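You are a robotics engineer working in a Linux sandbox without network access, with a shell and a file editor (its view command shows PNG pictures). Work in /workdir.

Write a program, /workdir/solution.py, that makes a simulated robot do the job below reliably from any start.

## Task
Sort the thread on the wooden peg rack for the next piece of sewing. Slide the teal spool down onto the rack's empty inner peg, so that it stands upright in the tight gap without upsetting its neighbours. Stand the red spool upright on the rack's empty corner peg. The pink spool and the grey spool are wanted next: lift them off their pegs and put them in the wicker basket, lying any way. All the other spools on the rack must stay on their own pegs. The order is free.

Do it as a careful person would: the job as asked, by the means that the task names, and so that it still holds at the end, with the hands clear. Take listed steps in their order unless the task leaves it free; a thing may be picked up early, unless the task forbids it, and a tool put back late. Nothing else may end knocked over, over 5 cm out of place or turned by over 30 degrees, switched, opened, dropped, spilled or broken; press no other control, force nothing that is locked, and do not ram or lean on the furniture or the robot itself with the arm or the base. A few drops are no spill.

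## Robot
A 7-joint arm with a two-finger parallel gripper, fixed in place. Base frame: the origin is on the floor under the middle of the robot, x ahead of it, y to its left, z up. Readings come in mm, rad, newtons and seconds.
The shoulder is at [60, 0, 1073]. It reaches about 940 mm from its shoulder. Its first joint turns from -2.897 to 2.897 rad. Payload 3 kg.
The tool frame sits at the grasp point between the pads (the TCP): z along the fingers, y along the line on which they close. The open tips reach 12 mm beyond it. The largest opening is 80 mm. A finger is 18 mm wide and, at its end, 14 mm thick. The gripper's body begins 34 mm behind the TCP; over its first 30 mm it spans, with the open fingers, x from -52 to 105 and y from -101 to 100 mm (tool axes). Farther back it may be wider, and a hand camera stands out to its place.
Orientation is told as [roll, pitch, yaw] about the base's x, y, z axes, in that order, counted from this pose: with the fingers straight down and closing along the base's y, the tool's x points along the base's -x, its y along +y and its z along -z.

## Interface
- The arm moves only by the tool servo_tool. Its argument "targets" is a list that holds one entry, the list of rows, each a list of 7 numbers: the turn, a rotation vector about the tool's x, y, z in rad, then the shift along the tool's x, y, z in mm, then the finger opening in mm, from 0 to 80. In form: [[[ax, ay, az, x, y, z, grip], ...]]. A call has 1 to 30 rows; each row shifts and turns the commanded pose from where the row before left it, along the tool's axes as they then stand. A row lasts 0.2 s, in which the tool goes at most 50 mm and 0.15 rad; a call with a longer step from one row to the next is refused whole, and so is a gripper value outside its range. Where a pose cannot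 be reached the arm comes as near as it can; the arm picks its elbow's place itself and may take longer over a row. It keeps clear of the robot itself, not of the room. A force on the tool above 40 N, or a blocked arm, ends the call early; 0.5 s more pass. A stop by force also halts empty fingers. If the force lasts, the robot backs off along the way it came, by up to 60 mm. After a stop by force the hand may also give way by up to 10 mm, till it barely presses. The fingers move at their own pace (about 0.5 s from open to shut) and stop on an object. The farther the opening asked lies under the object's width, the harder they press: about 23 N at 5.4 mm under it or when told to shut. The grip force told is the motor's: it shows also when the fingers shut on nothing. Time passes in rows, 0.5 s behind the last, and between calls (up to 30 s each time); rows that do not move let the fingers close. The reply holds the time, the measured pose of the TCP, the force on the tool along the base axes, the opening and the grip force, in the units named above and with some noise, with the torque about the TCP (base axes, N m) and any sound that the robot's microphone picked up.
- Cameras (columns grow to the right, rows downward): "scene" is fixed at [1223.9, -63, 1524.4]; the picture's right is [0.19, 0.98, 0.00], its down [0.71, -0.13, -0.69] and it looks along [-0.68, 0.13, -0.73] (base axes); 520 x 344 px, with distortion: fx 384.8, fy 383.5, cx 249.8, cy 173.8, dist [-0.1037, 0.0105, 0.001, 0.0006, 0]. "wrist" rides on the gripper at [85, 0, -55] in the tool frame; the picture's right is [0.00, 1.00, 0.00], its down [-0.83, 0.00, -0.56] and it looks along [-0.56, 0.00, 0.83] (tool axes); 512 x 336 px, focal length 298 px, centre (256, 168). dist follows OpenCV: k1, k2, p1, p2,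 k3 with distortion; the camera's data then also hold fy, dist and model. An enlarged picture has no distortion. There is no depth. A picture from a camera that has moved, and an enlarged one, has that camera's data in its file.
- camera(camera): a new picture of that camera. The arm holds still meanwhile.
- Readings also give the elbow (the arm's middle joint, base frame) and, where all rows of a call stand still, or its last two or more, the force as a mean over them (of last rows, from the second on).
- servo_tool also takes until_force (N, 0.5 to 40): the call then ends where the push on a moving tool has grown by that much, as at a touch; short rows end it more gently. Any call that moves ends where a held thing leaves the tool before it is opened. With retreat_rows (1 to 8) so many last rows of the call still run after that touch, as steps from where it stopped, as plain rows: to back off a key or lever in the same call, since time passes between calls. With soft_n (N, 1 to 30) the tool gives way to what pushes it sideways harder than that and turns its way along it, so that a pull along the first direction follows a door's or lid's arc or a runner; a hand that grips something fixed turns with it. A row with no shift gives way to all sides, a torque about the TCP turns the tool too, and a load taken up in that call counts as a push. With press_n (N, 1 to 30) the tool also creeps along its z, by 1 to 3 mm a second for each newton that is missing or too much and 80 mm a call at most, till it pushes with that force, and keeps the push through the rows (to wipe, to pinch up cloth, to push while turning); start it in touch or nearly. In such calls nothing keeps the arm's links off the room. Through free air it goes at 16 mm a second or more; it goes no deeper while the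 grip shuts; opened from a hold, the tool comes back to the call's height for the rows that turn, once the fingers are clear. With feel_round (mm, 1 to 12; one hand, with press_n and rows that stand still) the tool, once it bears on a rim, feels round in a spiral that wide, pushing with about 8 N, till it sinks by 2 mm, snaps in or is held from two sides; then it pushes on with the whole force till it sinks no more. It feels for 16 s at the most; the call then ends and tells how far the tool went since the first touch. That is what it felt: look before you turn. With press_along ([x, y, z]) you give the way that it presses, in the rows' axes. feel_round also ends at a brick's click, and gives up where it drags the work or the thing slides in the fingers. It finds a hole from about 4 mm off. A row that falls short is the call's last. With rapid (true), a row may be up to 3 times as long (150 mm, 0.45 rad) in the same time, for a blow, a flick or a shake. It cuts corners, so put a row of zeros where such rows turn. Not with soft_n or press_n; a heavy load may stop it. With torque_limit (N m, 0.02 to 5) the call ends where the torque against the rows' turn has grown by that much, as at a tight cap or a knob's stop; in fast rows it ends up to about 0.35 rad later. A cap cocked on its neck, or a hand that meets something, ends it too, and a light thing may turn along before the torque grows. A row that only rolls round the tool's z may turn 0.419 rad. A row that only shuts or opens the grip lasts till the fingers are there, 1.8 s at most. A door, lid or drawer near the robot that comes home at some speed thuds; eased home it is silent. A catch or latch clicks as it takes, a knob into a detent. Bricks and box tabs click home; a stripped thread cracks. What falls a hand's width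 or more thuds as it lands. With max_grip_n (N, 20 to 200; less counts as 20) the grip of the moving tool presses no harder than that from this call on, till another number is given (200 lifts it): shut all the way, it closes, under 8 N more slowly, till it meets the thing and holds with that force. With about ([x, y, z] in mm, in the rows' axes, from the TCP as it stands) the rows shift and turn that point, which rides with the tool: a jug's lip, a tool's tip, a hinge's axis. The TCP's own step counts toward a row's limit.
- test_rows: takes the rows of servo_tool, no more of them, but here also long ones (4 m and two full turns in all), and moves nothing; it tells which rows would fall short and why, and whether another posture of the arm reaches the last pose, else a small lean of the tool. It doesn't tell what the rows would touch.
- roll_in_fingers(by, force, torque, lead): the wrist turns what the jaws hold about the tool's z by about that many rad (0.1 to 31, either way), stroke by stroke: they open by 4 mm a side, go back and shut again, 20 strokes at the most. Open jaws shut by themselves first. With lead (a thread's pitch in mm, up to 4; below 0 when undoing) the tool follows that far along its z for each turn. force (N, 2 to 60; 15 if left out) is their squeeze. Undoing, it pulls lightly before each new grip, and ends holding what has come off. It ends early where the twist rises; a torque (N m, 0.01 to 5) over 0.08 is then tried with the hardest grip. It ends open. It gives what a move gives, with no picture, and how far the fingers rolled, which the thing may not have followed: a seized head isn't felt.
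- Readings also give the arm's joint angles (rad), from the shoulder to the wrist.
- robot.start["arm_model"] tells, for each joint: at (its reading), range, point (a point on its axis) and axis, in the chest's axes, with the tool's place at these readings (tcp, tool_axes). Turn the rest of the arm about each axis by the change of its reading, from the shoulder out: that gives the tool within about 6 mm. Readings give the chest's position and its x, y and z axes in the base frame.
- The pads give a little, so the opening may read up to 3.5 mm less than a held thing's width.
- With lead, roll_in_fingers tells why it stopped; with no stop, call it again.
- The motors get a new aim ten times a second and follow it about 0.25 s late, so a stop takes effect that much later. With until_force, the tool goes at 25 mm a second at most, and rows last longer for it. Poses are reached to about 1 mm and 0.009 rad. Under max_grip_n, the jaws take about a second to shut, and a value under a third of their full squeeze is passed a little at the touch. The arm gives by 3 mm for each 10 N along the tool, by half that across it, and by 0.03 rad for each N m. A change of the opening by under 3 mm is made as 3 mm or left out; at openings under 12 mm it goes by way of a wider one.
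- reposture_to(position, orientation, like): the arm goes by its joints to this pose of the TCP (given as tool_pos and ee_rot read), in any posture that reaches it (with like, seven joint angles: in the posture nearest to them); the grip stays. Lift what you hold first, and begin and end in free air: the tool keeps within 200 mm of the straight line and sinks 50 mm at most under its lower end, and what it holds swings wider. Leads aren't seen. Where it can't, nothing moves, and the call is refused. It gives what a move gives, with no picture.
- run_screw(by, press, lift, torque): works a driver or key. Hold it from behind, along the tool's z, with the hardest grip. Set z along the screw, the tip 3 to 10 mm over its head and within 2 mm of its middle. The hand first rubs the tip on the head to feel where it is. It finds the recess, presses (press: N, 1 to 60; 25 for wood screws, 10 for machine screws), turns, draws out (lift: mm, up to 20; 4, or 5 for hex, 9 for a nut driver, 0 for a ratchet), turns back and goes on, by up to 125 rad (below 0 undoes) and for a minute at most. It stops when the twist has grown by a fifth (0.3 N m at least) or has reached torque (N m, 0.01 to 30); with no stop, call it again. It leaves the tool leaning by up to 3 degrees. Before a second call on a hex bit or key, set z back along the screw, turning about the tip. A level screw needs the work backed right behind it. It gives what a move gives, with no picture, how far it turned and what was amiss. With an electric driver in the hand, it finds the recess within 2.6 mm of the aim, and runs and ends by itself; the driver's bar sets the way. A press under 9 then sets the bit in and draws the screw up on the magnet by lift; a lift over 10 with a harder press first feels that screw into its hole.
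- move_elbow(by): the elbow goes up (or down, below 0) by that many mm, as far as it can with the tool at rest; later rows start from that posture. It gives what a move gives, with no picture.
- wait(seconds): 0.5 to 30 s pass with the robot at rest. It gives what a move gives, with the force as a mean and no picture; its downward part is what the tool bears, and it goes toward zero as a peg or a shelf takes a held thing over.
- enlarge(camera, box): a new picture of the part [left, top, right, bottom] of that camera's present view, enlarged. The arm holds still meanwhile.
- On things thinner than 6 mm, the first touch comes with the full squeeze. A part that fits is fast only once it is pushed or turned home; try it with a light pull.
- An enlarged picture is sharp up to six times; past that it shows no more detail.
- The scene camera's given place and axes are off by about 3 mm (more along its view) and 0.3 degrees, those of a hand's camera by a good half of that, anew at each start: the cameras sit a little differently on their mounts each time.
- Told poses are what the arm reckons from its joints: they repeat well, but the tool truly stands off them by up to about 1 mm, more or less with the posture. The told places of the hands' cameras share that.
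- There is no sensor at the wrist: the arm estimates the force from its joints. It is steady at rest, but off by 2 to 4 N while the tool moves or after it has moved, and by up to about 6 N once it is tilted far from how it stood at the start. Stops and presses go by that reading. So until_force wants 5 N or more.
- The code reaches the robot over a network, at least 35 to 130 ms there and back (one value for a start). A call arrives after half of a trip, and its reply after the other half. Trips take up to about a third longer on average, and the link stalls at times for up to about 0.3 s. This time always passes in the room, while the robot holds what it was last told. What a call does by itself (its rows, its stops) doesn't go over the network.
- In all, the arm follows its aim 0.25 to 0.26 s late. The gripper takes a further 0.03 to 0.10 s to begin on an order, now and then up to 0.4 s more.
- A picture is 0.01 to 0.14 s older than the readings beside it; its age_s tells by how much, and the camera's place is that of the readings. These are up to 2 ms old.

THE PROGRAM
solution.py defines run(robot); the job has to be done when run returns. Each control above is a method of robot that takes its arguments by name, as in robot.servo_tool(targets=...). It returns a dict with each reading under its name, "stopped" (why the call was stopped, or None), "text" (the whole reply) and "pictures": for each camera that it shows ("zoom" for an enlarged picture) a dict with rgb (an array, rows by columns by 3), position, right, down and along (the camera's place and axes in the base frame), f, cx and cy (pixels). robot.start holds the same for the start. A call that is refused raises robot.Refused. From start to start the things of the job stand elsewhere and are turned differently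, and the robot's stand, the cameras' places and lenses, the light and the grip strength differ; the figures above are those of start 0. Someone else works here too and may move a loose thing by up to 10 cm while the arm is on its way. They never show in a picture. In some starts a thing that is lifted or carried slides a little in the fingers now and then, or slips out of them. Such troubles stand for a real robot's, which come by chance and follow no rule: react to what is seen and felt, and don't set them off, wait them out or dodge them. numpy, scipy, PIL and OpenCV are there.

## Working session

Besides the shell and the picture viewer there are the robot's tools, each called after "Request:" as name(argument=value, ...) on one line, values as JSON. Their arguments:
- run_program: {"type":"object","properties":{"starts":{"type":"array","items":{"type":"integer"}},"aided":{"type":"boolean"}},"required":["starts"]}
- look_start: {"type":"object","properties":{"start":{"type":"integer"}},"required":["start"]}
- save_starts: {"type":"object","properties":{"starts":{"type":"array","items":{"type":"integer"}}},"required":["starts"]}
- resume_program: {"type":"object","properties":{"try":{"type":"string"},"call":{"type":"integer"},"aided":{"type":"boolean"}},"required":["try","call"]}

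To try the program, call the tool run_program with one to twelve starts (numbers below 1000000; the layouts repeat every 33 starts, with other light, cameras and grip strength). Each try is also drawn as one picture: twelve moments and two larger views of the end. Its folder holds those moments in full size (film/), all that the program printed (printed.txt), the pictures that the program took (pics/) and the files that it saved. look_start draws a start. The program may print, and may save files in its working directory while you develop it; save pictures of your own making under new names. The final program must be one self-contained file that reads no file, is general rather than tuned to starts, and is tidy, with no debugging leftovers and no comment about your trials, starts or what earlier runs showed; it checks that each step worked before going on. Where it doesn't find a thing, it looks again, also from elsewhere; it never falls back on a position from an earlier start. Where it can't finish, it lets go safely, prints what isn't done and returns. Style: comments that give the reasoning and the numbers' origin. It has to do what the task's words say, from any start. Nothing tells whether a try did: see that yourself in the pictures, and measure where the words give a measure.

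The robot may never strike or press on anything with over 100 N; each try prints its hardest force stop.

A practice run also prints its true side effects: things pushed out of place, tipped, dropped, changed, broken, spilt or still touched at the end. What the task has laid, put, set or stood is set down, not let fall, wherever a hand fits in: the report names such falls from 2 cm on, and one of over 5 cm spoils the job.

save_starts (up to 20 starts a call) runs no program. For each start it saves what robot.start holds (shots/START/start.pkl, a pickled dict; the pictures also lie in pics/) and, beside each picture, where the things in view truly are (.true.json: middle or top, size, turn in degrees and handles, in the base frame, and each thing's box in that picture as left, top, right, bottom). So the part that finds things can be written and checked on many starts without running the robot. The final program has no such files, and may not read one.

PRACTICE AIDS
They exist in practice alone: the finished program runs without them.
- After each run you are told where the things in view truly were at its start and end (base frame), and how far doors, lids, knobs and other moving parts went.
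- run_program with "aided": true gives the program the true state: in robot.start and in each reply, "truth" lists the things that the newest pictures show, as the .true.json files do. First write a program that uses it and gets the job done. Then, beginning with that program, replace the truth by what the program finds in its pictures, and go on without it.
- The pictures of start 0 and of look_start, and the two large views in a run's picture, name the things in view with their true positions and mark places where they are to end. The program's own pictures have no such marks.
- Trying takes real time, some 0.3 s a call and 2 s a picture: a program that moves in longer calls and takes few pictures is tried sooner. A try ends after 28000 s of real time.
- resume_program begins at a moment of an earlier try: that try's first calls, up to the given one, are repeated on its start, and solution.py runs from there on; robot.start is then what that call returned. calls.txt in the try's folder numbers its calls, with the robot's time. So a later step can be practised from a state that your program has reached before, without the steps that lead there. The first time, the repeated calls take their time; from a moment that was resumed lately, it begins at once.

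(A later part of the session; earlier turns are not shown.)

View /workdir/dev/m_scene_0.png

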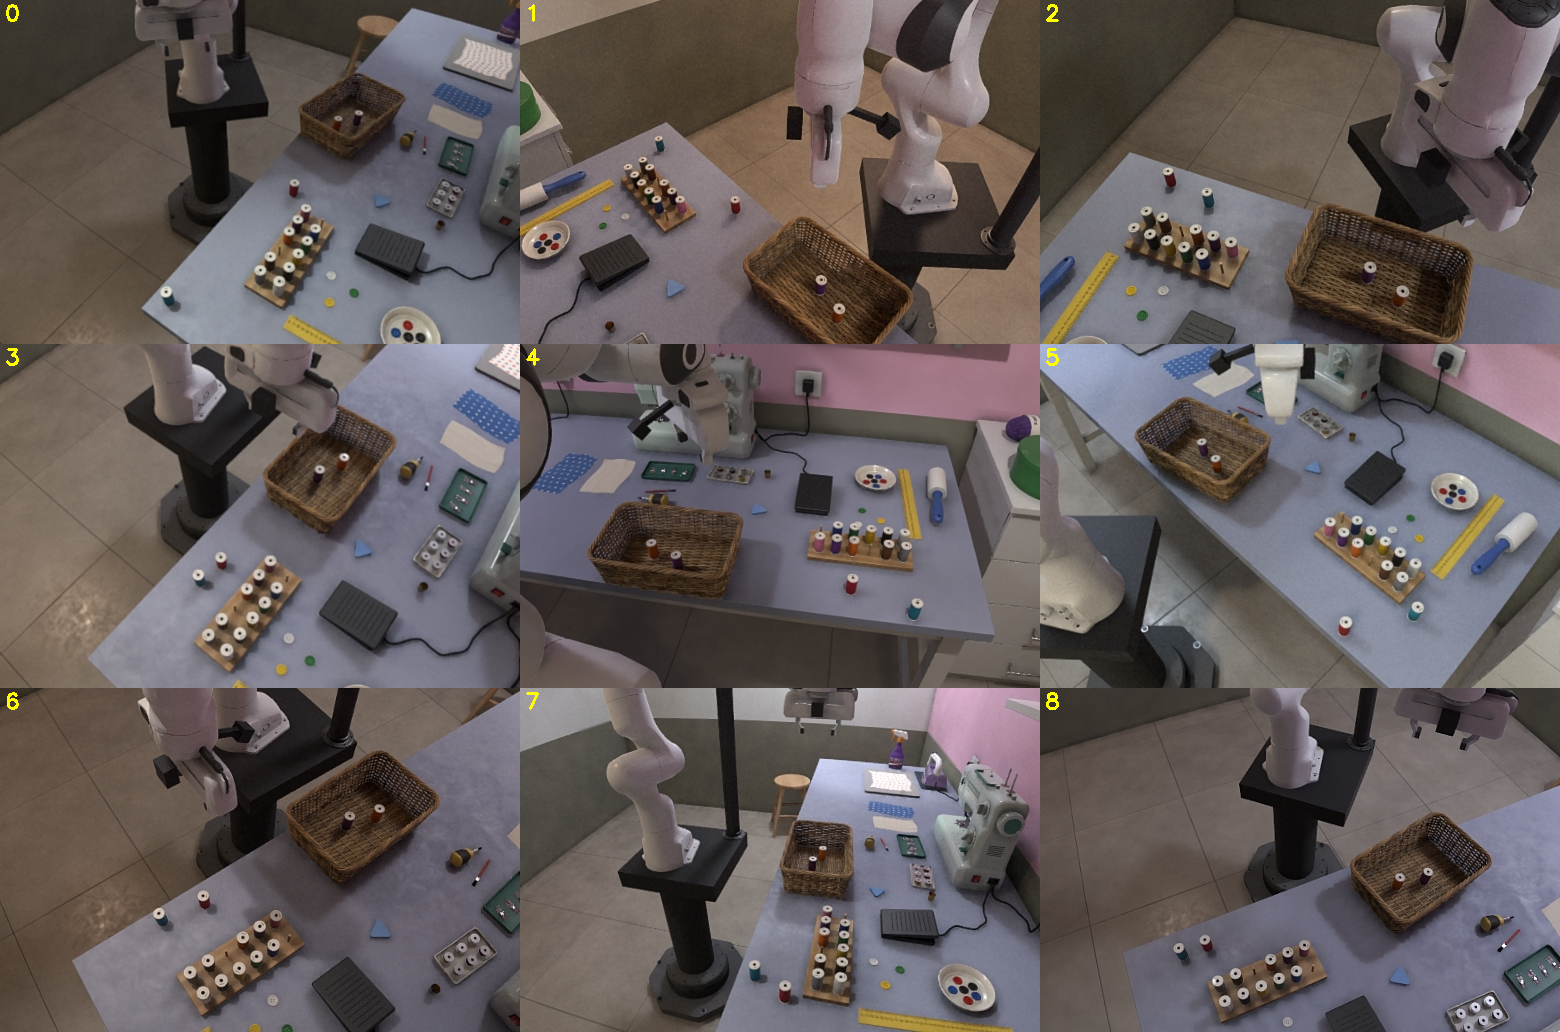

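View /workdir/dev/m_scene_9.png

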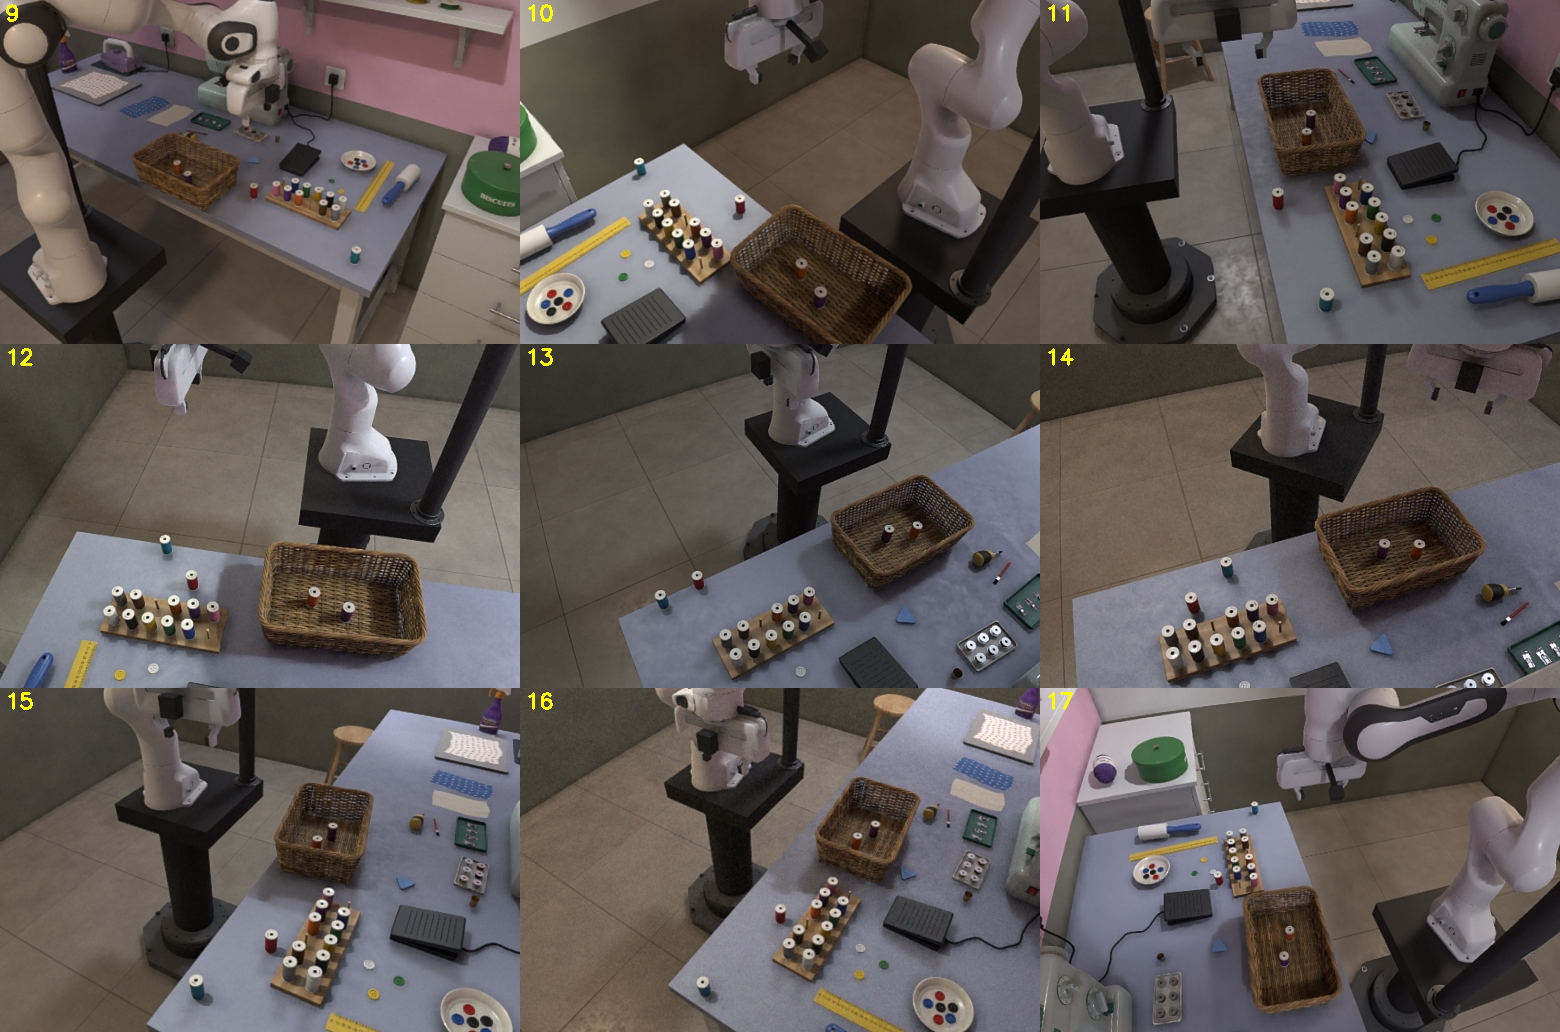

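```bash
cd /workdir; cat > dev/lay.py <<'E'
import pickle, numpy as np, json
L={}
for s in range(33):
    t=json.load(open(f'shots/{s}/pics/000_scene.true.json'))['things']
    sp=[x for x in t if x['name']=='thread spool']
    loose=[x for x in sp if x['centre'][2]<778]
    pink=[x for x in sp if x['centre'][2]>785][0]
    yaw=np.radians(pink['yaw']+120)
    R=np.array([[np.cos(yaw),-np.sin(yaw)],[np.sin(yaw),np.cos(yaw)]])
    c=np.array(pink['centre'][:2])-R@np.array([-100,-23])
    b=[x for x in t if x['name']=='sewing basket'][0]
    f=lambda p: np.round(R.T@(np.array(p[:2])-c)).astype(int).tolist()
    r=lambda p: int(np.hypot(p[0]-60,p[1]))
    grey=c+R@np.array([100,-23])
    print(s,'rack',c.round(),round(np.degrees(yaw)),'teal/red',[f(x['centre']) for x in loose],'r',[r(x['centre']) for x in loose],'greyr',r(grey),'bask',f(b['centre']),round((b['yaw']-np.degrees(yaw)+90)%180-90),'r',r(b['centre']))
    L[s]=dict(rack=c.tolist(),yaw=float(yaw),loose=[x['centre'] for x in loose],basket=b['centre'],byaw=b['yaw'])
json.dump(L,open('dev/layouts.json','w'))
E
python3 dev/lay.py
```

```text
0 rack [778. 128.] -45 teal/red [[244, -159], [-168, -91]] r [793, 565] greyr 773 bask [-514, -85] -12 r 521
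1 rack [742.  93.] -45 teal/red [[172, -112], [-181, -136]] r [732, 474] greyr 736 bask [-516, -116] 5 r 443
2 rack [672.  93.] -45 teal/red [[15, -128], [128, -147]] r [532, 606] greyr 666 bask [-390, -61] 0 r 437
3 rack [410. 540.] 0 teal/red [[16, -126], [-45, -115]] r [552, 523] greyr 685 bask [-390, -60] 0 r 481
4 rack [742. 163.] -45 teal/red [[116, -177], [-19, -130]] r [640, 583] greyr 740 bask [-436, -118] 0 r 483
5 rack [672.  92.] -45 teal/red [[161, -49], [79, -175]] r [693, 551] greyr 666 bask [-493, -72] 11 r 443
6 rack [410. 540.] 0 teal/red [[89, -166], [-6, -148]] r [576, 521] greyr 685 bask [-404, -109] 3 r 434
7 rack [360. 590.] 0 teal/red [[99, -158], [135, -84]] r [588, 667] greyr 693 bask [-349, -75] 3 r 517
8 rack [707. 199.] -45 teal/red [[157, -134], [97, -130]] r [663, 625] greyr 710 bask [-440, -87] 10 r 525
9 rack [410. 590.] 0 teal/red [[213, -133], [-162, -55]] r [725, 567] greyr 723 bask [-386, -115] 0 r 476
10 rack [360. 540.] 0 teal/red [[259, -43], [-24, -150]] r [747, 477] greyr 653 bask [-307, -112] 5 r 428
11 rack [410. 590.] 0 teal/red [[145, -121], [-101, -155]] r [681, 501] greyr 723 bask [-320, -38] -1 r 552
12 rack [410. 590.] 0 teal/red [[48, -180], [-36, -97]] r [571, 584] greyr 723 bask [-347, -85] 2 r 505
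13 rack [460. 590.] 0 teal/red [[184, -181], [93, -188]] r [712, 636] greyr 755 bask [-390, -60] 0 r 530
14 rack [672. 163.] -45 teal/red [[-41, -150], [46, -88]] r [484, 585] greyr 670 bask [-391, -60] 0 r 492
15 rack [410. 640.] 0 teal/red [[201, -152], [48, -83]] r [736, 684] greyr 763 bask [-329, -109] 9 r 531
16 rack [410. 590.] 0 teal/red [[259, -123], [25, -89]] r [767, 625] greyr 723 bask [-334, -30] 4 r 560
17 rack [410. 590.] 0 teal/red [[245, -90], [-55, 83]] r [777, 734] greyr 723 bask [-348, -67] -5 r 523
18 rack [410. 540.] 0 teal/red [[273, -75], [21, -139]] r [777, 546] greyr 685 bask [-348, -83] -5 r 457
19 rack [742. 163.] -45 teal/red [[-16, -158], [-194, -4]] r [562, 618] greyr 740 bask [-596, -96] 14 r 550
20 rack [707. 128.] -45 teal/red [[74, -130], [121, -141]] r [607, 635] greyr 702 bask [-478, -80] 3 r 480
21 rack [410. 590.] 0 teal/red [[59, -109], [-166, 83]] r [631, 697] greyr 723 bask [-390, -60] 0 r 531
22 rack [742. 163.] -45 teal/red [[201, -136], [21, -174]] r [731, 574] greyr 740 bask [-430, -70] 9 r 531
23 rack [460. 540.] 0 teal/red [[210, -16], [-177, -83]] r [804, 508] greyr 719 bask [-390, -60] 0 r 480
24 rack [460. 590.] 0 teal/red [[189, -128], [-67, -88]] r [748, 602] greyr 755 bask [-360, -60] -2 r 531
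25 rack [460. 540.] 0 teal/red [[112, -150], [-160, 76]] r [643, 661] greyr 719 bask [-390, -60] 0 r 480
26 rack [742.  93.] -45 teal/red [[183, -6], [80, -110]] r [808, 662] greyr 736 bask [-488, -107] -3 r 446
27 rack [410. 590.] 0 teal/red [[61, -98], [-9, -144]] r [641, 561] greyr 723 bask [-390, -60] 0 r 531
28 rack [742. 163.] -45 teal/red [[155, -171], [-112, -99]] r [673, 560] greyr 740 bask [-441, -87] 10 r 515
29 rack [672. 163.] -45 teal/red [[204, 11], [-191, -170]] r [764, 398] greyr 670 bask [-391, -60] 0 r 492
30 rack [410. 590.] 0 teal/red [[126, -112], [-42, -116]] r [674, 565] greyr 723 bask [-329, -56] -3 r 534
31 rack [410. 590.] 0 teal/red [[173, -123], [-165, -21]] r [701, 598] greyr 723 bask [-390, -60] 0 r 531
32 rack [636. 128.] -45 teal/red [[237, -60], [-171, -29]] r [705, 490] greyr 631 bask [-390, -60] 0 r 443
```

View /workdir/dev/m_scene_18.png

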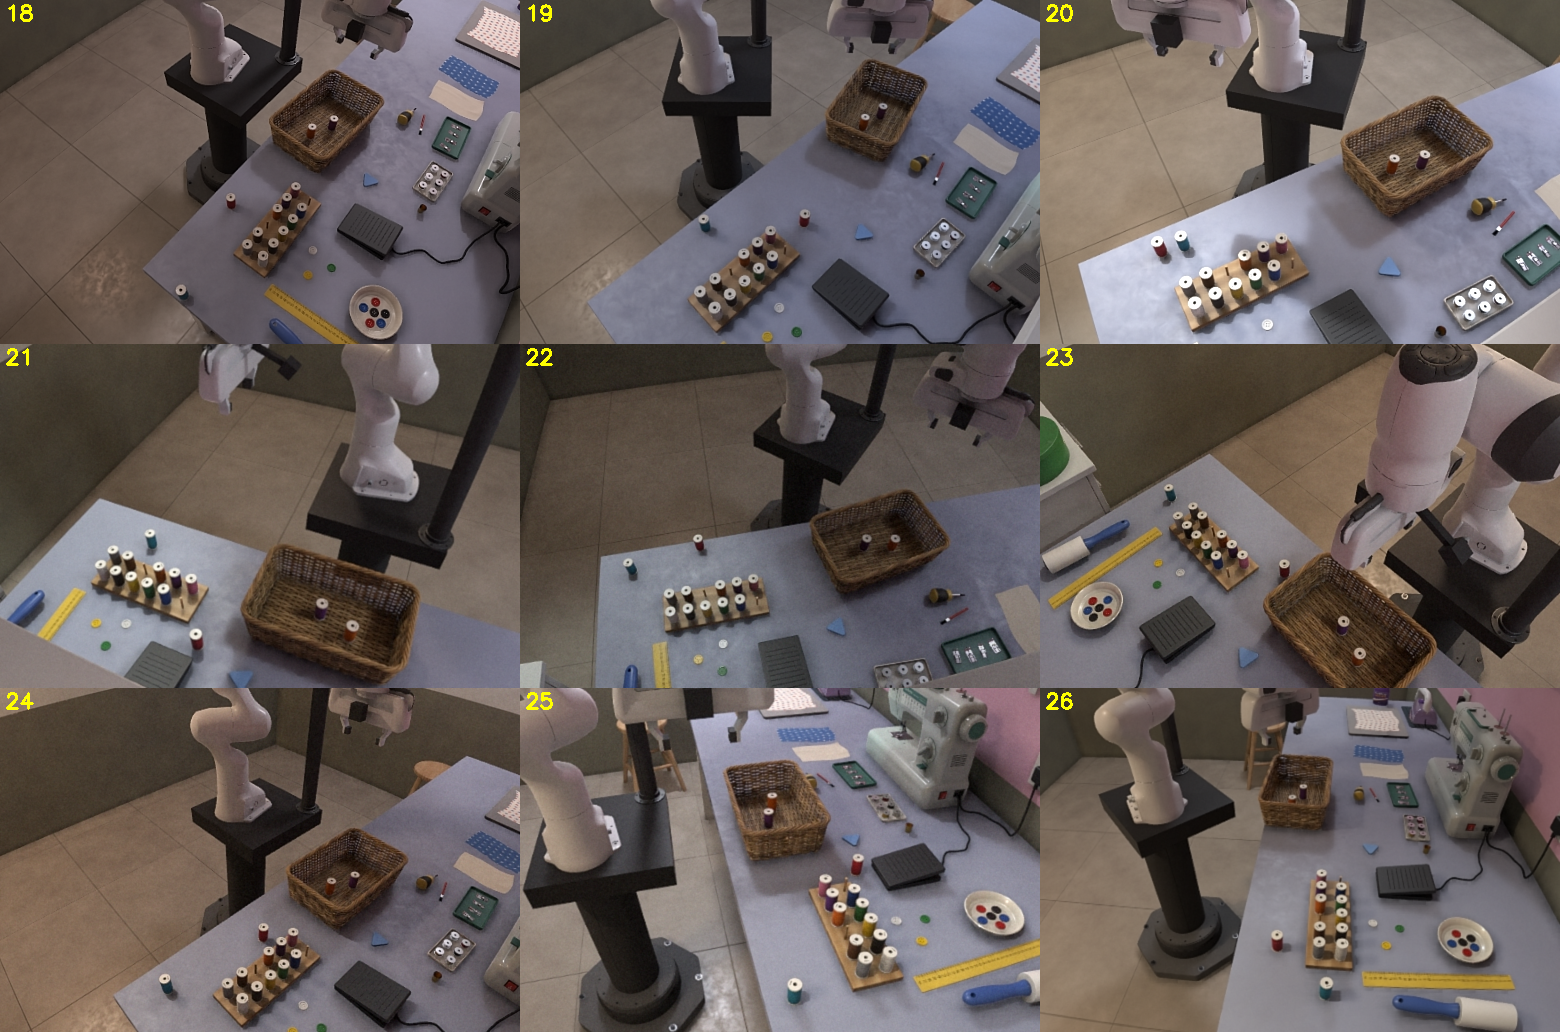

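```bash
cd /workdir; cat > solution.py <<'E'
import numpy as np, pickle, time
from scipy.spatial.transform import Rotation as Rot
R0=np.diag([-1.,1,-1])
def pose(r): return np.array(r['tool_pos'],float), Rot.from_euler('xyz',r['ee_rot']).as_matrix()@R0
def Rz(a): return Rot.from_euler('z',a).as_matrix()
def run(robot):
    st={'r':robot.start}
    log=[]
    def rec(tag,r):
        log.append((tag,r)); print(tag,r['text'].replace('\n',' | '),list(r.get('pictures',{}).keys())); return r
    def go(p,yaw,g=80):
        p0,Ra=pose(st['r']); y0=st.get('yaw',0.)
        p=np.array(p,float)
        n=int(max(np.linalg.norm(p-p0)/30,abs(yaw-y0)/.13,1))+1
        rows=[];pa=p0
        for i in range(1,n+1):
            Rb=Rz(y0+(yaw-y0)*i/n)@R0; pb=p0+(p-p0)*i/n
            rows.append(list(Rot.from_matrix(Ra.T@Rb).as_rotvec())+list(Ra.T@(pb-pa))+[g]); Ra,pa=Rb,pb
        for k in range(0,n,30):
            st['r']=rec('go %s %.2f'%(p,yaw),robot.servo_tool(targets=[[list(map(float,x)) for x in rows[k:k+30]]]))
        st['yaw']=yaw
    print(robot.start['truth'])
    c=np.array([410,540.])
    go([430,517,1000],0)
    go([430,517,930],np.pi/2)
    rec('cam',robot.camera(camera='wrist'))
    def zoomhand():
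        s=robot.start['pictures']['scene']; p=pose(st['r'])[0]+[0,0,50]-s['position']
        u=s['cx']+s['f']*(p@s['right'])/(p@s['along']); v=s['cy']+s['f']*(p@s['down'])/(p@s['along'])
        rec('zs',robot.enlarge(camera='scene',box=[int(u-100),int(v-70),int(u+100),int(v+70)]))
    zoomhand()
    rec('z',robot.enlarge(camera='wrist',box=[170,110,342,222]))
    go([430,517,930],np.pi)
    zoomhand()
    rec('cam',robot.camera(camera='wrist'))
    go([430,517,870],np.pi)
    rec('cam',robot.camera(camera='wrist'))
    rec('z',robot.enlarge(camera='wrist',box=[170,110,342,222]))
    rec('z',robot.enlarge(camera='wrist',box=[0,0,512,336]))
    rec('z',robot.enlarge(camera='wrist',box=[156,100,356,300]))
    go([430,517,870],np.pi*1.25,30)
    zoomhand()
    pickle.dump(log,open('log.pkl','wb'))
E
```

```text
(no output)
```

Request:
run_program(starts=[3], aided=true)

```text
start 3: the program ran to its end; ended at 13 s after 15 calls; force stops 0; side effects: none; picture: runs/004_start3/film.png
truly, at the start (base frame, mm): thread spool middle [426.0, 414.0, 774.0], turned -6.0 degrees; front free rack peg top [430.0, 517.0, 764.0], turned 0.0 degrees; thread spool middle [365.0, 425.0, 774.0], turned -13.0 degrees; back free rack peg top [310.0, 563.0, 764.0], turned 0.0 degrees; thread spool middle [310.0, 517.0, 788.0], turned -120.0 degrees; sewing basket middle [20.0, 480.0, 800.0], turned 0.0 degrees; thread spool middle [510.0, 517.0, 788.0], turned 80.0 degrees; thread spool middle [390.0, 517.0, 788.0], turned -40.0 degrees; thread spool middle [470.0, 517.0, 788.0], turned 40.0 degrees; thread spool middle [40.0, 465.0, 782.0], turned -43.0 degrees; thread spool middle [350.0, 517.0, 788.0], turned -80.0 degrees; thread spool middle [350.0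, 563.0, 788.0], turned 40.0 degrees; thread spool middle [-30.0, 492.0, 782.0], turned -90.0 degrees; thread spool middle [390.0, 563.0, 788.0], turned 80.0 degrees; tailors chalk middle [134.0, 658.0, 753.0], turned 25.0 degrees; thread spool middle [430.0, 563.0, 788.0], turned 120.0 degrees
truly, at the end (base frame, mm): thread spool middle [426.0, 414.0, 774.0], turned -6.0 degrees; front free rack peg top [430.0, 517.0, 764.0], turned 0.0 degrees; thread spool middle [365.0, 425.0, 774.0], turned -13.0 degrees; thread spool middle [310.0, 517.0, 788.0], turned -120.0 degrees; sewing basket middle [20.0, 480.0, 800.0], turned 0.0 degrees; thread spool middle [510.0, 517.0, 788.0], turned 80.0 degrees; thread spool middle [390.0, 517.0, 788.0], turned -40.0 degrees; thread spool middle [470.0, 517.0, 788.0], turned 40.0 degrees; thread spool middle [430.0, 563.0, 788.0], turned 120.0 degrees; thread spool middle [470.0, 563.0, 788.0], turned 160.0 degrees; thread spool middle [390.0, 563.0, 788.0], turned 80.0 degrees; thread spool middle [350.0, 517.0, 788.0], turned -80.0 degrees; thread rack middle [410.0, 540.0, 776.0], turned 0.0 degrees; thread spool middle [510.0, 563.0, 788.0], turned -160.0 degrees; thread spool middle [350.0, 563.0, 788.0], turned 40.0 degrees; button middle [405.0, 640.0, 752.0], turned 60.0 degrees
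] | elbow: [158.0, 151.9, 1345.0] | joints allow a turn about the tool's z of: [1.222, -4.712] | chest position: [0.1, -0.1, 1073.0] | chest axes: [[1.0, 0.0, 0.0], [0.0, 1.0, 0.0], [0.0, 0.0, 1.0]] []
go [430. 517. 930.] 1.57 t: 5.8 | tool_pos: [430.3, 517.6, 928.9] | ee_rot: [-0.005, 0.0, 1.574] | force: [0.1, 1.2, -1.3] | torque: [-0.23, -0.08, 0.06] | grip_width: 80.0 | grip_force: 0.1 | joint angles: [0.864, 0.426, 0.093, 1.868, -0.056, 0.848, -0.586] | elbow: [187.3, 161.0, 1327.2] | joints allow a turn about the tool's z of: [3.316, -3.491] | chest position: [0.1, -0.1, 1073.0] | chest axes: [[1.0, 0.0, 0.0], [0.0, 1.0, 0.0], [0.0, 0.0, 1.0]] []
cam taken ['wrist']
zs 2.43 times; it has an f, cx and cy of its own ['zoom']
z 2.98 times; it has an f, cx and cy of its own ['zoom']
go [430. 517. 930.] 3.14 t: 9.5 | tool_pos: [430.8, 517.2, 930.4] | ee_rot: [0.002, 0.0, 3.14] | force: [1.1, 0.6, -0.5] | torque: [-0.14, -0.02, 0.01] | grip_width: 80.0 | grip_force: 0.1 | joint angles: [0.648, 0.445, 0.328, 1.862, -0.183, 0.866, -2.073] | elbow: [208.0, 146.2, 1324.8] | joints allow a turn about the tool's z of: [4.712, -1.92] | chest position: [0.1, -0.1, 1073.0] | chest axes: [[1.0, 0.0, 0.0], [0.0, 1.0, 0.0], [0.0, 0.0, 1.0]] []
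zs 2.43 times; it has an f, cx and cy of its own ['zoom']
cam taken ['wrist']
go [430. 517. 870.] 3.14 t: 10.9 | tool_pos: [429.0, 517.3, 870.2] | ee_rot: [-0.007, -0.004, 3.14] | force: [1.8, 1.6, -0.3] | torque: [-0.11, 0.1, 0.16] | grip_width: 80.0 | grip_force: 0.0 | joint angles: [0.658, 0.543, 0.311, 1.885, -0.225, 0.745, -2.046] | elbow: [226.8, 161.0, 1303.1] | joints allow a turn about the tool's z of: [4.887, -1.92] | chest position: [0.1, -0.1, 1073.0] | chest axes: [[1.0, 0.0, 0.0], [0.0, 1.0, 0.0], [0.0, 0.0, 1.0]] []
cam taken ['wrist']
z 2.98 times; it has an f, cx and cy of its own ['zoom']
z 1.00 times; it has an f, cx and cy of its own ['zoom']
z 1.68 times; it has an f, cx and cy of its own ['zoom']
go [430. 517. 870.] 3.93 t: 13.3 | tool_pos: [429.9, 516.6, 869.9] | ee_rot: [0.005, 0.003, -2.356] | force: [1.7, -0.2, -0.1] | torque: [-0.01, 0.04, 0.02] | grip_width: 29.8 | grip_force: 0.0 | joint angles: [0.548, 0.567, 0.431, 1.878, -0.339, 0.766, -2.761] | elbow: [240.9, 150.9, 1298.9] | joints allow a turn about the tool's z of: [5.585, -1.222] | chest position: [0.1, -0.1, 1073.0] | chest axes: [[1.0, 0.0, 0.0], [0.0, 1.0, 0.0], [0.0, 0.0, 1.0]] []
zs 2.42 times; it has an f, cx and cy of its own ['zoom']
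```

```bash
cd /workdir; ls -R runs/004_start3 | head -60; cat runs/004_start3/calls.txt | cut -c1-200; cut -c1-400 runs/004_start3/printed.txt | sed -n 2,3p; python3 - <<'E'
import cv2,glob,numpy as np
fs=sorted(glob.glob('runs/004_start3/pics/*.png'))
ims=[]
for f in fs[2:]:
    im=cv2.imread(f); print(f,im.shape)
    o=np.zeros((350,520,3),np.uint8); h,w=min(350,im.shape[0]),min(520,im.shape[1]); o[:h,:w]=im[:h,:w]; ims.append(o)
while len(ims)%3: ims.append(ims[0]*0)
cv2.imwrite('dev/t.png',np.vstack([np.hstack(ims[i:i+3]) for i in range(0,len(ims),3)]))
E
```

```text
runs/004_start3:
calls.txt
film
film.png
log.pkl
pics
printed.txt
solution.py

runs/004_start3/film:
00_0s.png
01_0s.png
02_6s.png
03_6s.png
04_6s.png
05_6s.png
06_11s.png
07_11s.png
08_11s.png
09_11s.png
10_13s.png
11_13s.png

runs/004_start3/pics:
000_scene.json
000_scene.png
000_wrist.json
000_wrist.png
004_wrist.json
004_wrist.png
005_zoom.json
005_zoom.png
006_zoom.json
006_zoom.png
008_zoom.json
008_zoom.png
009_wrist.json
009_wrist.png
012_wrist.json
012_wrist.png
013_zoom.json
013_zoom.png
014_zoom.json
014_zoom.png
015_zoom.json
015_zoom.png
017_zoom.json
017_zoom.png
1 2.6 s servo_tool
2 5.8 s servo_tool
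3 5.9 s camera
4 6.0 s enlarge
5 6.3 s enlarge
6 9.5 s servo_tool
7 9.6 s enlarge
8 9.7 s camera
9 10.9 s servo_tool
10 10.9 s camera
11 11.0 s enlarge
12 11.1 s enlarge
13 11.2 s enlarge
14 13.3 s servo_tool
15 13.4 s enlarge
go [ 430.  517. 1000.] 0.00 t: 2.6 | tool_pos: [430.4, 517.4, 1001.1] | ee_rot: [-0.002, 0.004, 0.0] | force: [-0.3, -1.1, -0.9] | torque: [0.03, -0.17, 0.05] | grip_width: 80.0 | grip_force: 0.1 | joint angles: [1.044, 0.333, -0.105, 1.806, 0.042, 1.007, 0.922] | elbow: [158.0, 151.9, 1345.0] | joints allow a turn about the tool's z of: [1.222, -4.712] | chest position: [0.1, -0.1, 1073.0] | ches
go [430. 517. 930.] 1.57 t: 5.8 | tool_pos: [430.3, 517.6, 928.9] | ee_rot: [-0.005, 0.0, 1.574] | force: [0.1, 1.2, -1.3] | torque: [-0.23, -0.08, 0.06] | grip_width: 80.0 | grip_force: 0.1 | joint angles: [0.864, 0.426, 0.093, 1.868, -0.056, 0.848, -0.586] | elbow: [187.3, 161.0, 1327.2] | joints allow a turn about the tool's z of: [3.316, -3.491] | chest position: [0.1, -0.1, 1073.0] | chest ax
runs/004_start3/pics/004_wrist.png (336, 512, 3)
runs/004_start3/pics/005_zoom.png (347, 520, 3)
runs/004_start3/pics/006_zoom.png (336, 512, 3)
runs/004_start3/pics/008_zoom.png (347, 520, 3)
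runs/004_start3/pics/009_wrist.png (336, 512, 3)
runs/004_start3/pics/012_wrist.png (336, 512, 3)
runs/004_start3/pics/013_zoom.png (336, 512, 3)
runs/004_start3/pics/014_zoom.png (336, 512, 3)
runs/004_start3/pics/015_zoom.png (336, 512, 3)
runs/004_start3/pics/017_zoom.png (347, 520, 3)
```

View /workdir/dev/t.png

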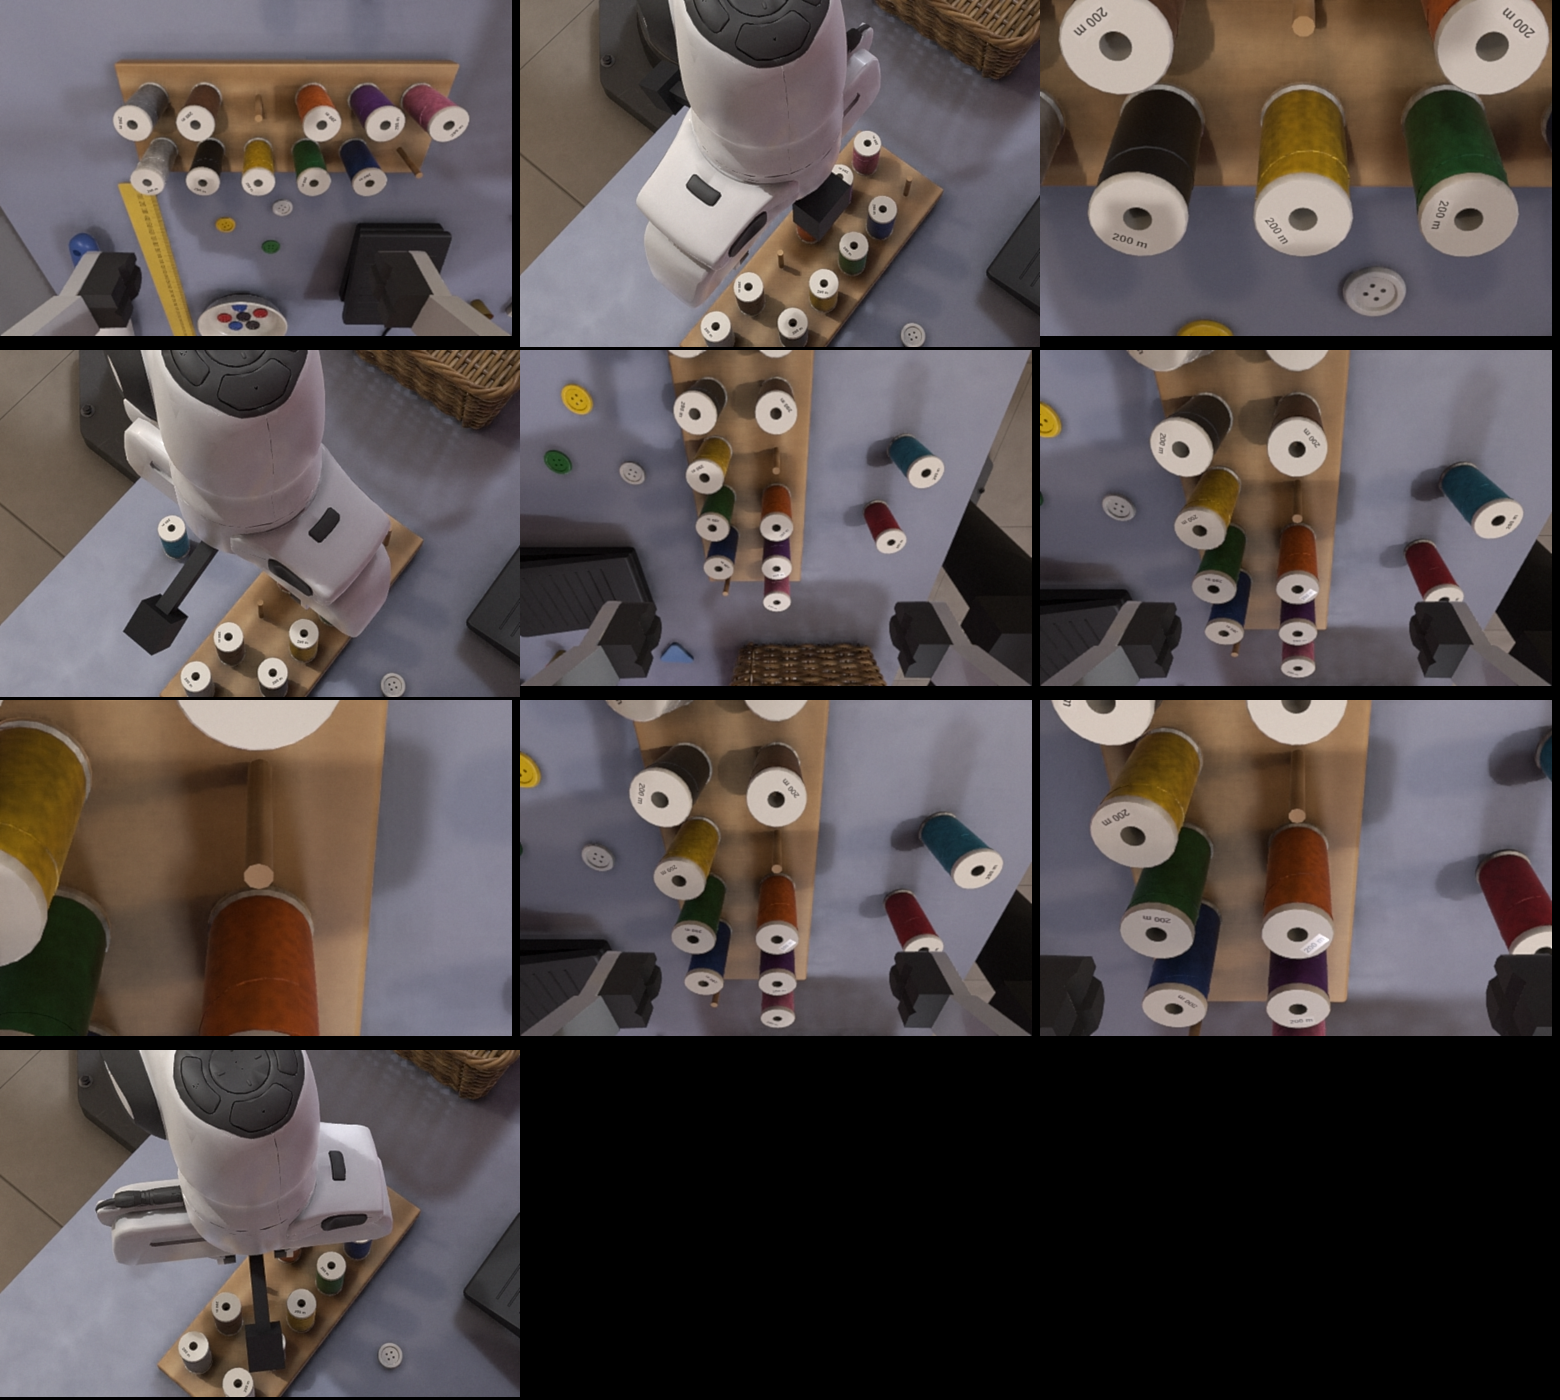

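```bash
cd /workdir; cat > dev/hand.py <<'E'
import pickle,numpy as np,cv2
from scipy.spatial.transform import Rotation as Rot
R0=np.diag([-1.,1,-1])
def proj(c,P):
    d=np.atleast_2d(P)-c['position']; x=d@c['right']/(d@c['along']); y=d@c['down']/(d@c['along'])
    if 'dist' in c:
        k1,k2,p1,p2,k3=c['dist']; r=x*x+y*y; g=1+k1*r+k2*r*r
        x,y=x*g+2*p1*x*y+p2*(r+2*x*x),y*g+p1*(r+2*y*y)+2*p2*x*y
    return np.c_[c['cx']+c['f']*x,c['cy']+c.get('fy',c['f'])*y]
ims=[]
for s in [1,12,4,9,21,17]:
    d=pickle.load(open(f'shots/{s}/start.pkl','rb')); c=d['pictures']['scene']
    p=np.array(d['tool_pos']); R=Rot.from_euler('xyz',d['ee_rot']).as_matrix()@R0
    u=proj(c,p+R@[0,0,-70])[0]; K=3.5
    M=np.array([[K,0,260-K*u[0]],[0,K,250-K*u[1]]])
    im=cv2.warpAffine(c['rgb'],M,(520,500),flags=cv2.INTER_CUBIC); im=(255*(im/255.)**.6).astype(np.uint8)
    f=lambda q: tuple(((proj(c,p+R@np.array(q,float))[0]-.5)*K+M[:,2]).astype(int))
    for z in (-34,-64,-94,-124):
        cv2.line(im,f([-52,0,z]),f([105,0,z]),(0,255,0),1)
    for x in (-82,-52,0,105): cv2.line(im,f([x,0,-34]),f([x,0,-124]),(0,255,0),1)
    cv2.circle(im,f([85,0,-55]),3,(255,0,0),-1); cv2.circle(im,f([0,0,0]),3,(255,0,0),-1)
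    ims.append(im)
cv2.imwrite('dev/t.png',np.vstack([np.hstack(ims[i:i+3]) for i in (0,3)])[:,:,::-1])
E
python3 dev/hand.py
```

```text
(no output)
```

View /workdir/dev/t.png

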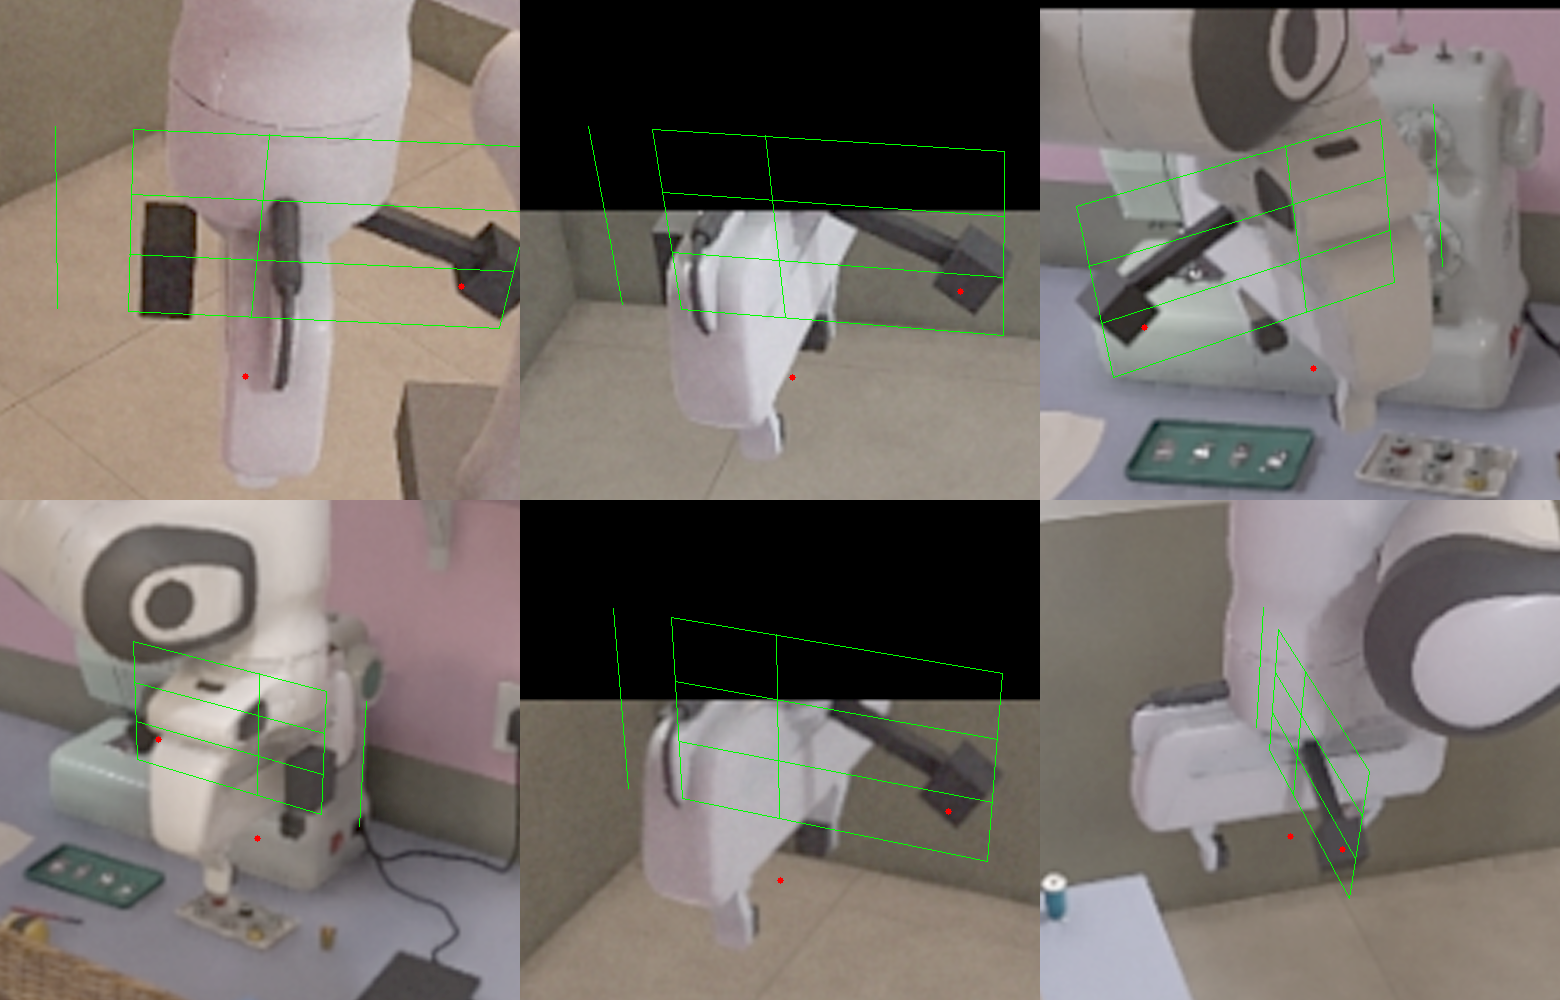

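```bash
cd /workdir; cat > dev/sheet.py <<'E'
import cv2,glob,numpy as np,sys,os
# usage: sheet.py run first last [cols] [scale]
run=sys.argv[1]; a=int(sys.argv[2]); b=int(sys.argv[3]); cols=int(sys.argv[4]) if len(sys.argv)>4 else 3; sc=float(sys.argv[5]) if len(sys.argv)>5 else 1
fs=[f for f in sorted(glob.glob(f'{run}/pics/*.png')) if a<=int(os.path.basename(f).split('_')[0])<=b]
ims=[]
for f in fs:
    im=cv2.imread(f)
    k=min(520/im.shape[1],344/im.shape[0],1); im=cv2.resize(im,None,fx=k,fy=k,interpolation=cv2.INTER_AREA)
    o=np.zeros((346,522,3),np.uint8); o[:im.shape[0],:im.shape[1]]=im
    o=cv2.resize(o,None,fx=sc,fy=sc,interpolation=cv2.INTER_AREA)
    cv2.putText(o,os.path.basename(f)[:-4],(3,14),0,0.5,(0,255,255),1); ims.append(o)
while len(ims)%cols: ims.append(ims[0]*0)
cv2.imwrite('dev/t.png',np.vstack([np.hstack(ims[i:i+cols]) for i in range(0,len(ims),cols)]))
print(len(fs))
E
cat > solution.py <<'E'
import numpy as np, pickle, time
from scipy.spatial.transform import Rotation as Rot
R0=np.diag([-1.,1,-1])
def pose(r): return np.array(r['tool_pos'],float), Rot.from_euler('xyz',r['ee_rot']).as_matrix()@R0
def Rz(a): return Rot.from_euler('z',a).as_matrix()
def run(robot):
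    st={'r':robot.start}
    log=[]
    def rec(tag,r):
        log.append((tag,r))
        if 'tool_pos' in r and not r.get('pictures'): print(tag,'|',r['t'],r['tool_pos'],r['ee_rot'],'F',r['force'],'g',r['grip_width'],r['grip_force'],r['stopped'])
        else: print(tag,list(r.keys()))
        return r
    def go(p,yaw,g=80,step=30,still=0,**kw):
        p0,Ra=pose(st['r']); y0=st.get('yaw',0.)
        p=np.array(p,float)
        n=int(max(np.linalg.norm(p-p0)/step,abs(yaw-y0)/.13))+1
        rows=[];pa=p0
        for i in range(1,n+1):
            Rb=Rz(y0+(yaw-y0)*i/n)@R0; pb=p0+(p-p0)*i/n
            rows.append(list(Rot.from_matrix(Ra.T@Rb).as_rotvec())+list(Ra.T@(pb-pa))+[g]); Ra,pa=Rb,pb
        rows+=[[0]*6+[g]]*still
        for k in range(0,len(rows),30):
            st['r']=rec('go %s %.2f'%(p,yaw),robot.servo_tool(targets=[[list(map(float,x)) for x in rows[k:k+30]]],**kw))
        st['yaw']=yaw
    def row(tag,rows,**kw):
        st['r']=rec(tag,robot.servo_tool(targets=[rows],**kw))
    pi=np.pi
    go([426,414,950],pi)
    go([426,414,840],pi,50)
    for i in range(3): row('zero',[[0,0,0,0,0,0,50]])
    for i in range(4): row('x.3',[[0,0,0,.3,0,0,50]])
    for i in range(4): row('x-.3',[[0,0,0,-.3,0,0,50]])
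    for i in range(3): row('y.5',[[0,0,0,0,.5,0,50]])
    for i in range(3): go([426,414,840],pi,50)
    rec('z',robot.enlarge(camera='wrist',box=[128,120,384,288]))
    go([426,414,794],pi,50,step=8,still=2)
    rec('z',robot.enlarge(camera='wrist',box=[128,168,384,336]))
    row('shut',[[0,0,0,0,0,0,0]])
    rec('z',robot.enlarge(camera='wrist',box=[128,168,384,336]))
    go([426,414,875],pi,0)
    rec('z',robot.enlarge(camera='wrist',box=[128,168,384,336]))
    go([430,517,875],pi,0)
    rec('z',robot.enlarge(camera='wrist',box=[128,130,384,336]))
    rec('z',robot.enlarge(camera='wrist',box=[200,150,312,336]))
    go([430,517,852],pi,0,step=8)
    go([430,517,852],pi,0,step=8,still=2)
    rec('z',robot.camera(camera='wrist'))
    go([430,517,805],pi,0,step=3,until_force=6)
    print(st['r']['text'])
    rec('z',robot.camera(camera='wrist'))
    row('still',[[0,0,0,0,0,0,0]]*3)
    if st['r']['tool_pos'][2]>830:
        row('feel',[[0,0,0,0,0,0,0]]*3,press_n=8,feel_round=3)
        print(st['r']['text'])
    rec('z',robot.camera(camera='wrist'))
    pickle.dump(log,open('log.pkl','wb'))
E
```

```text
(no output)
```

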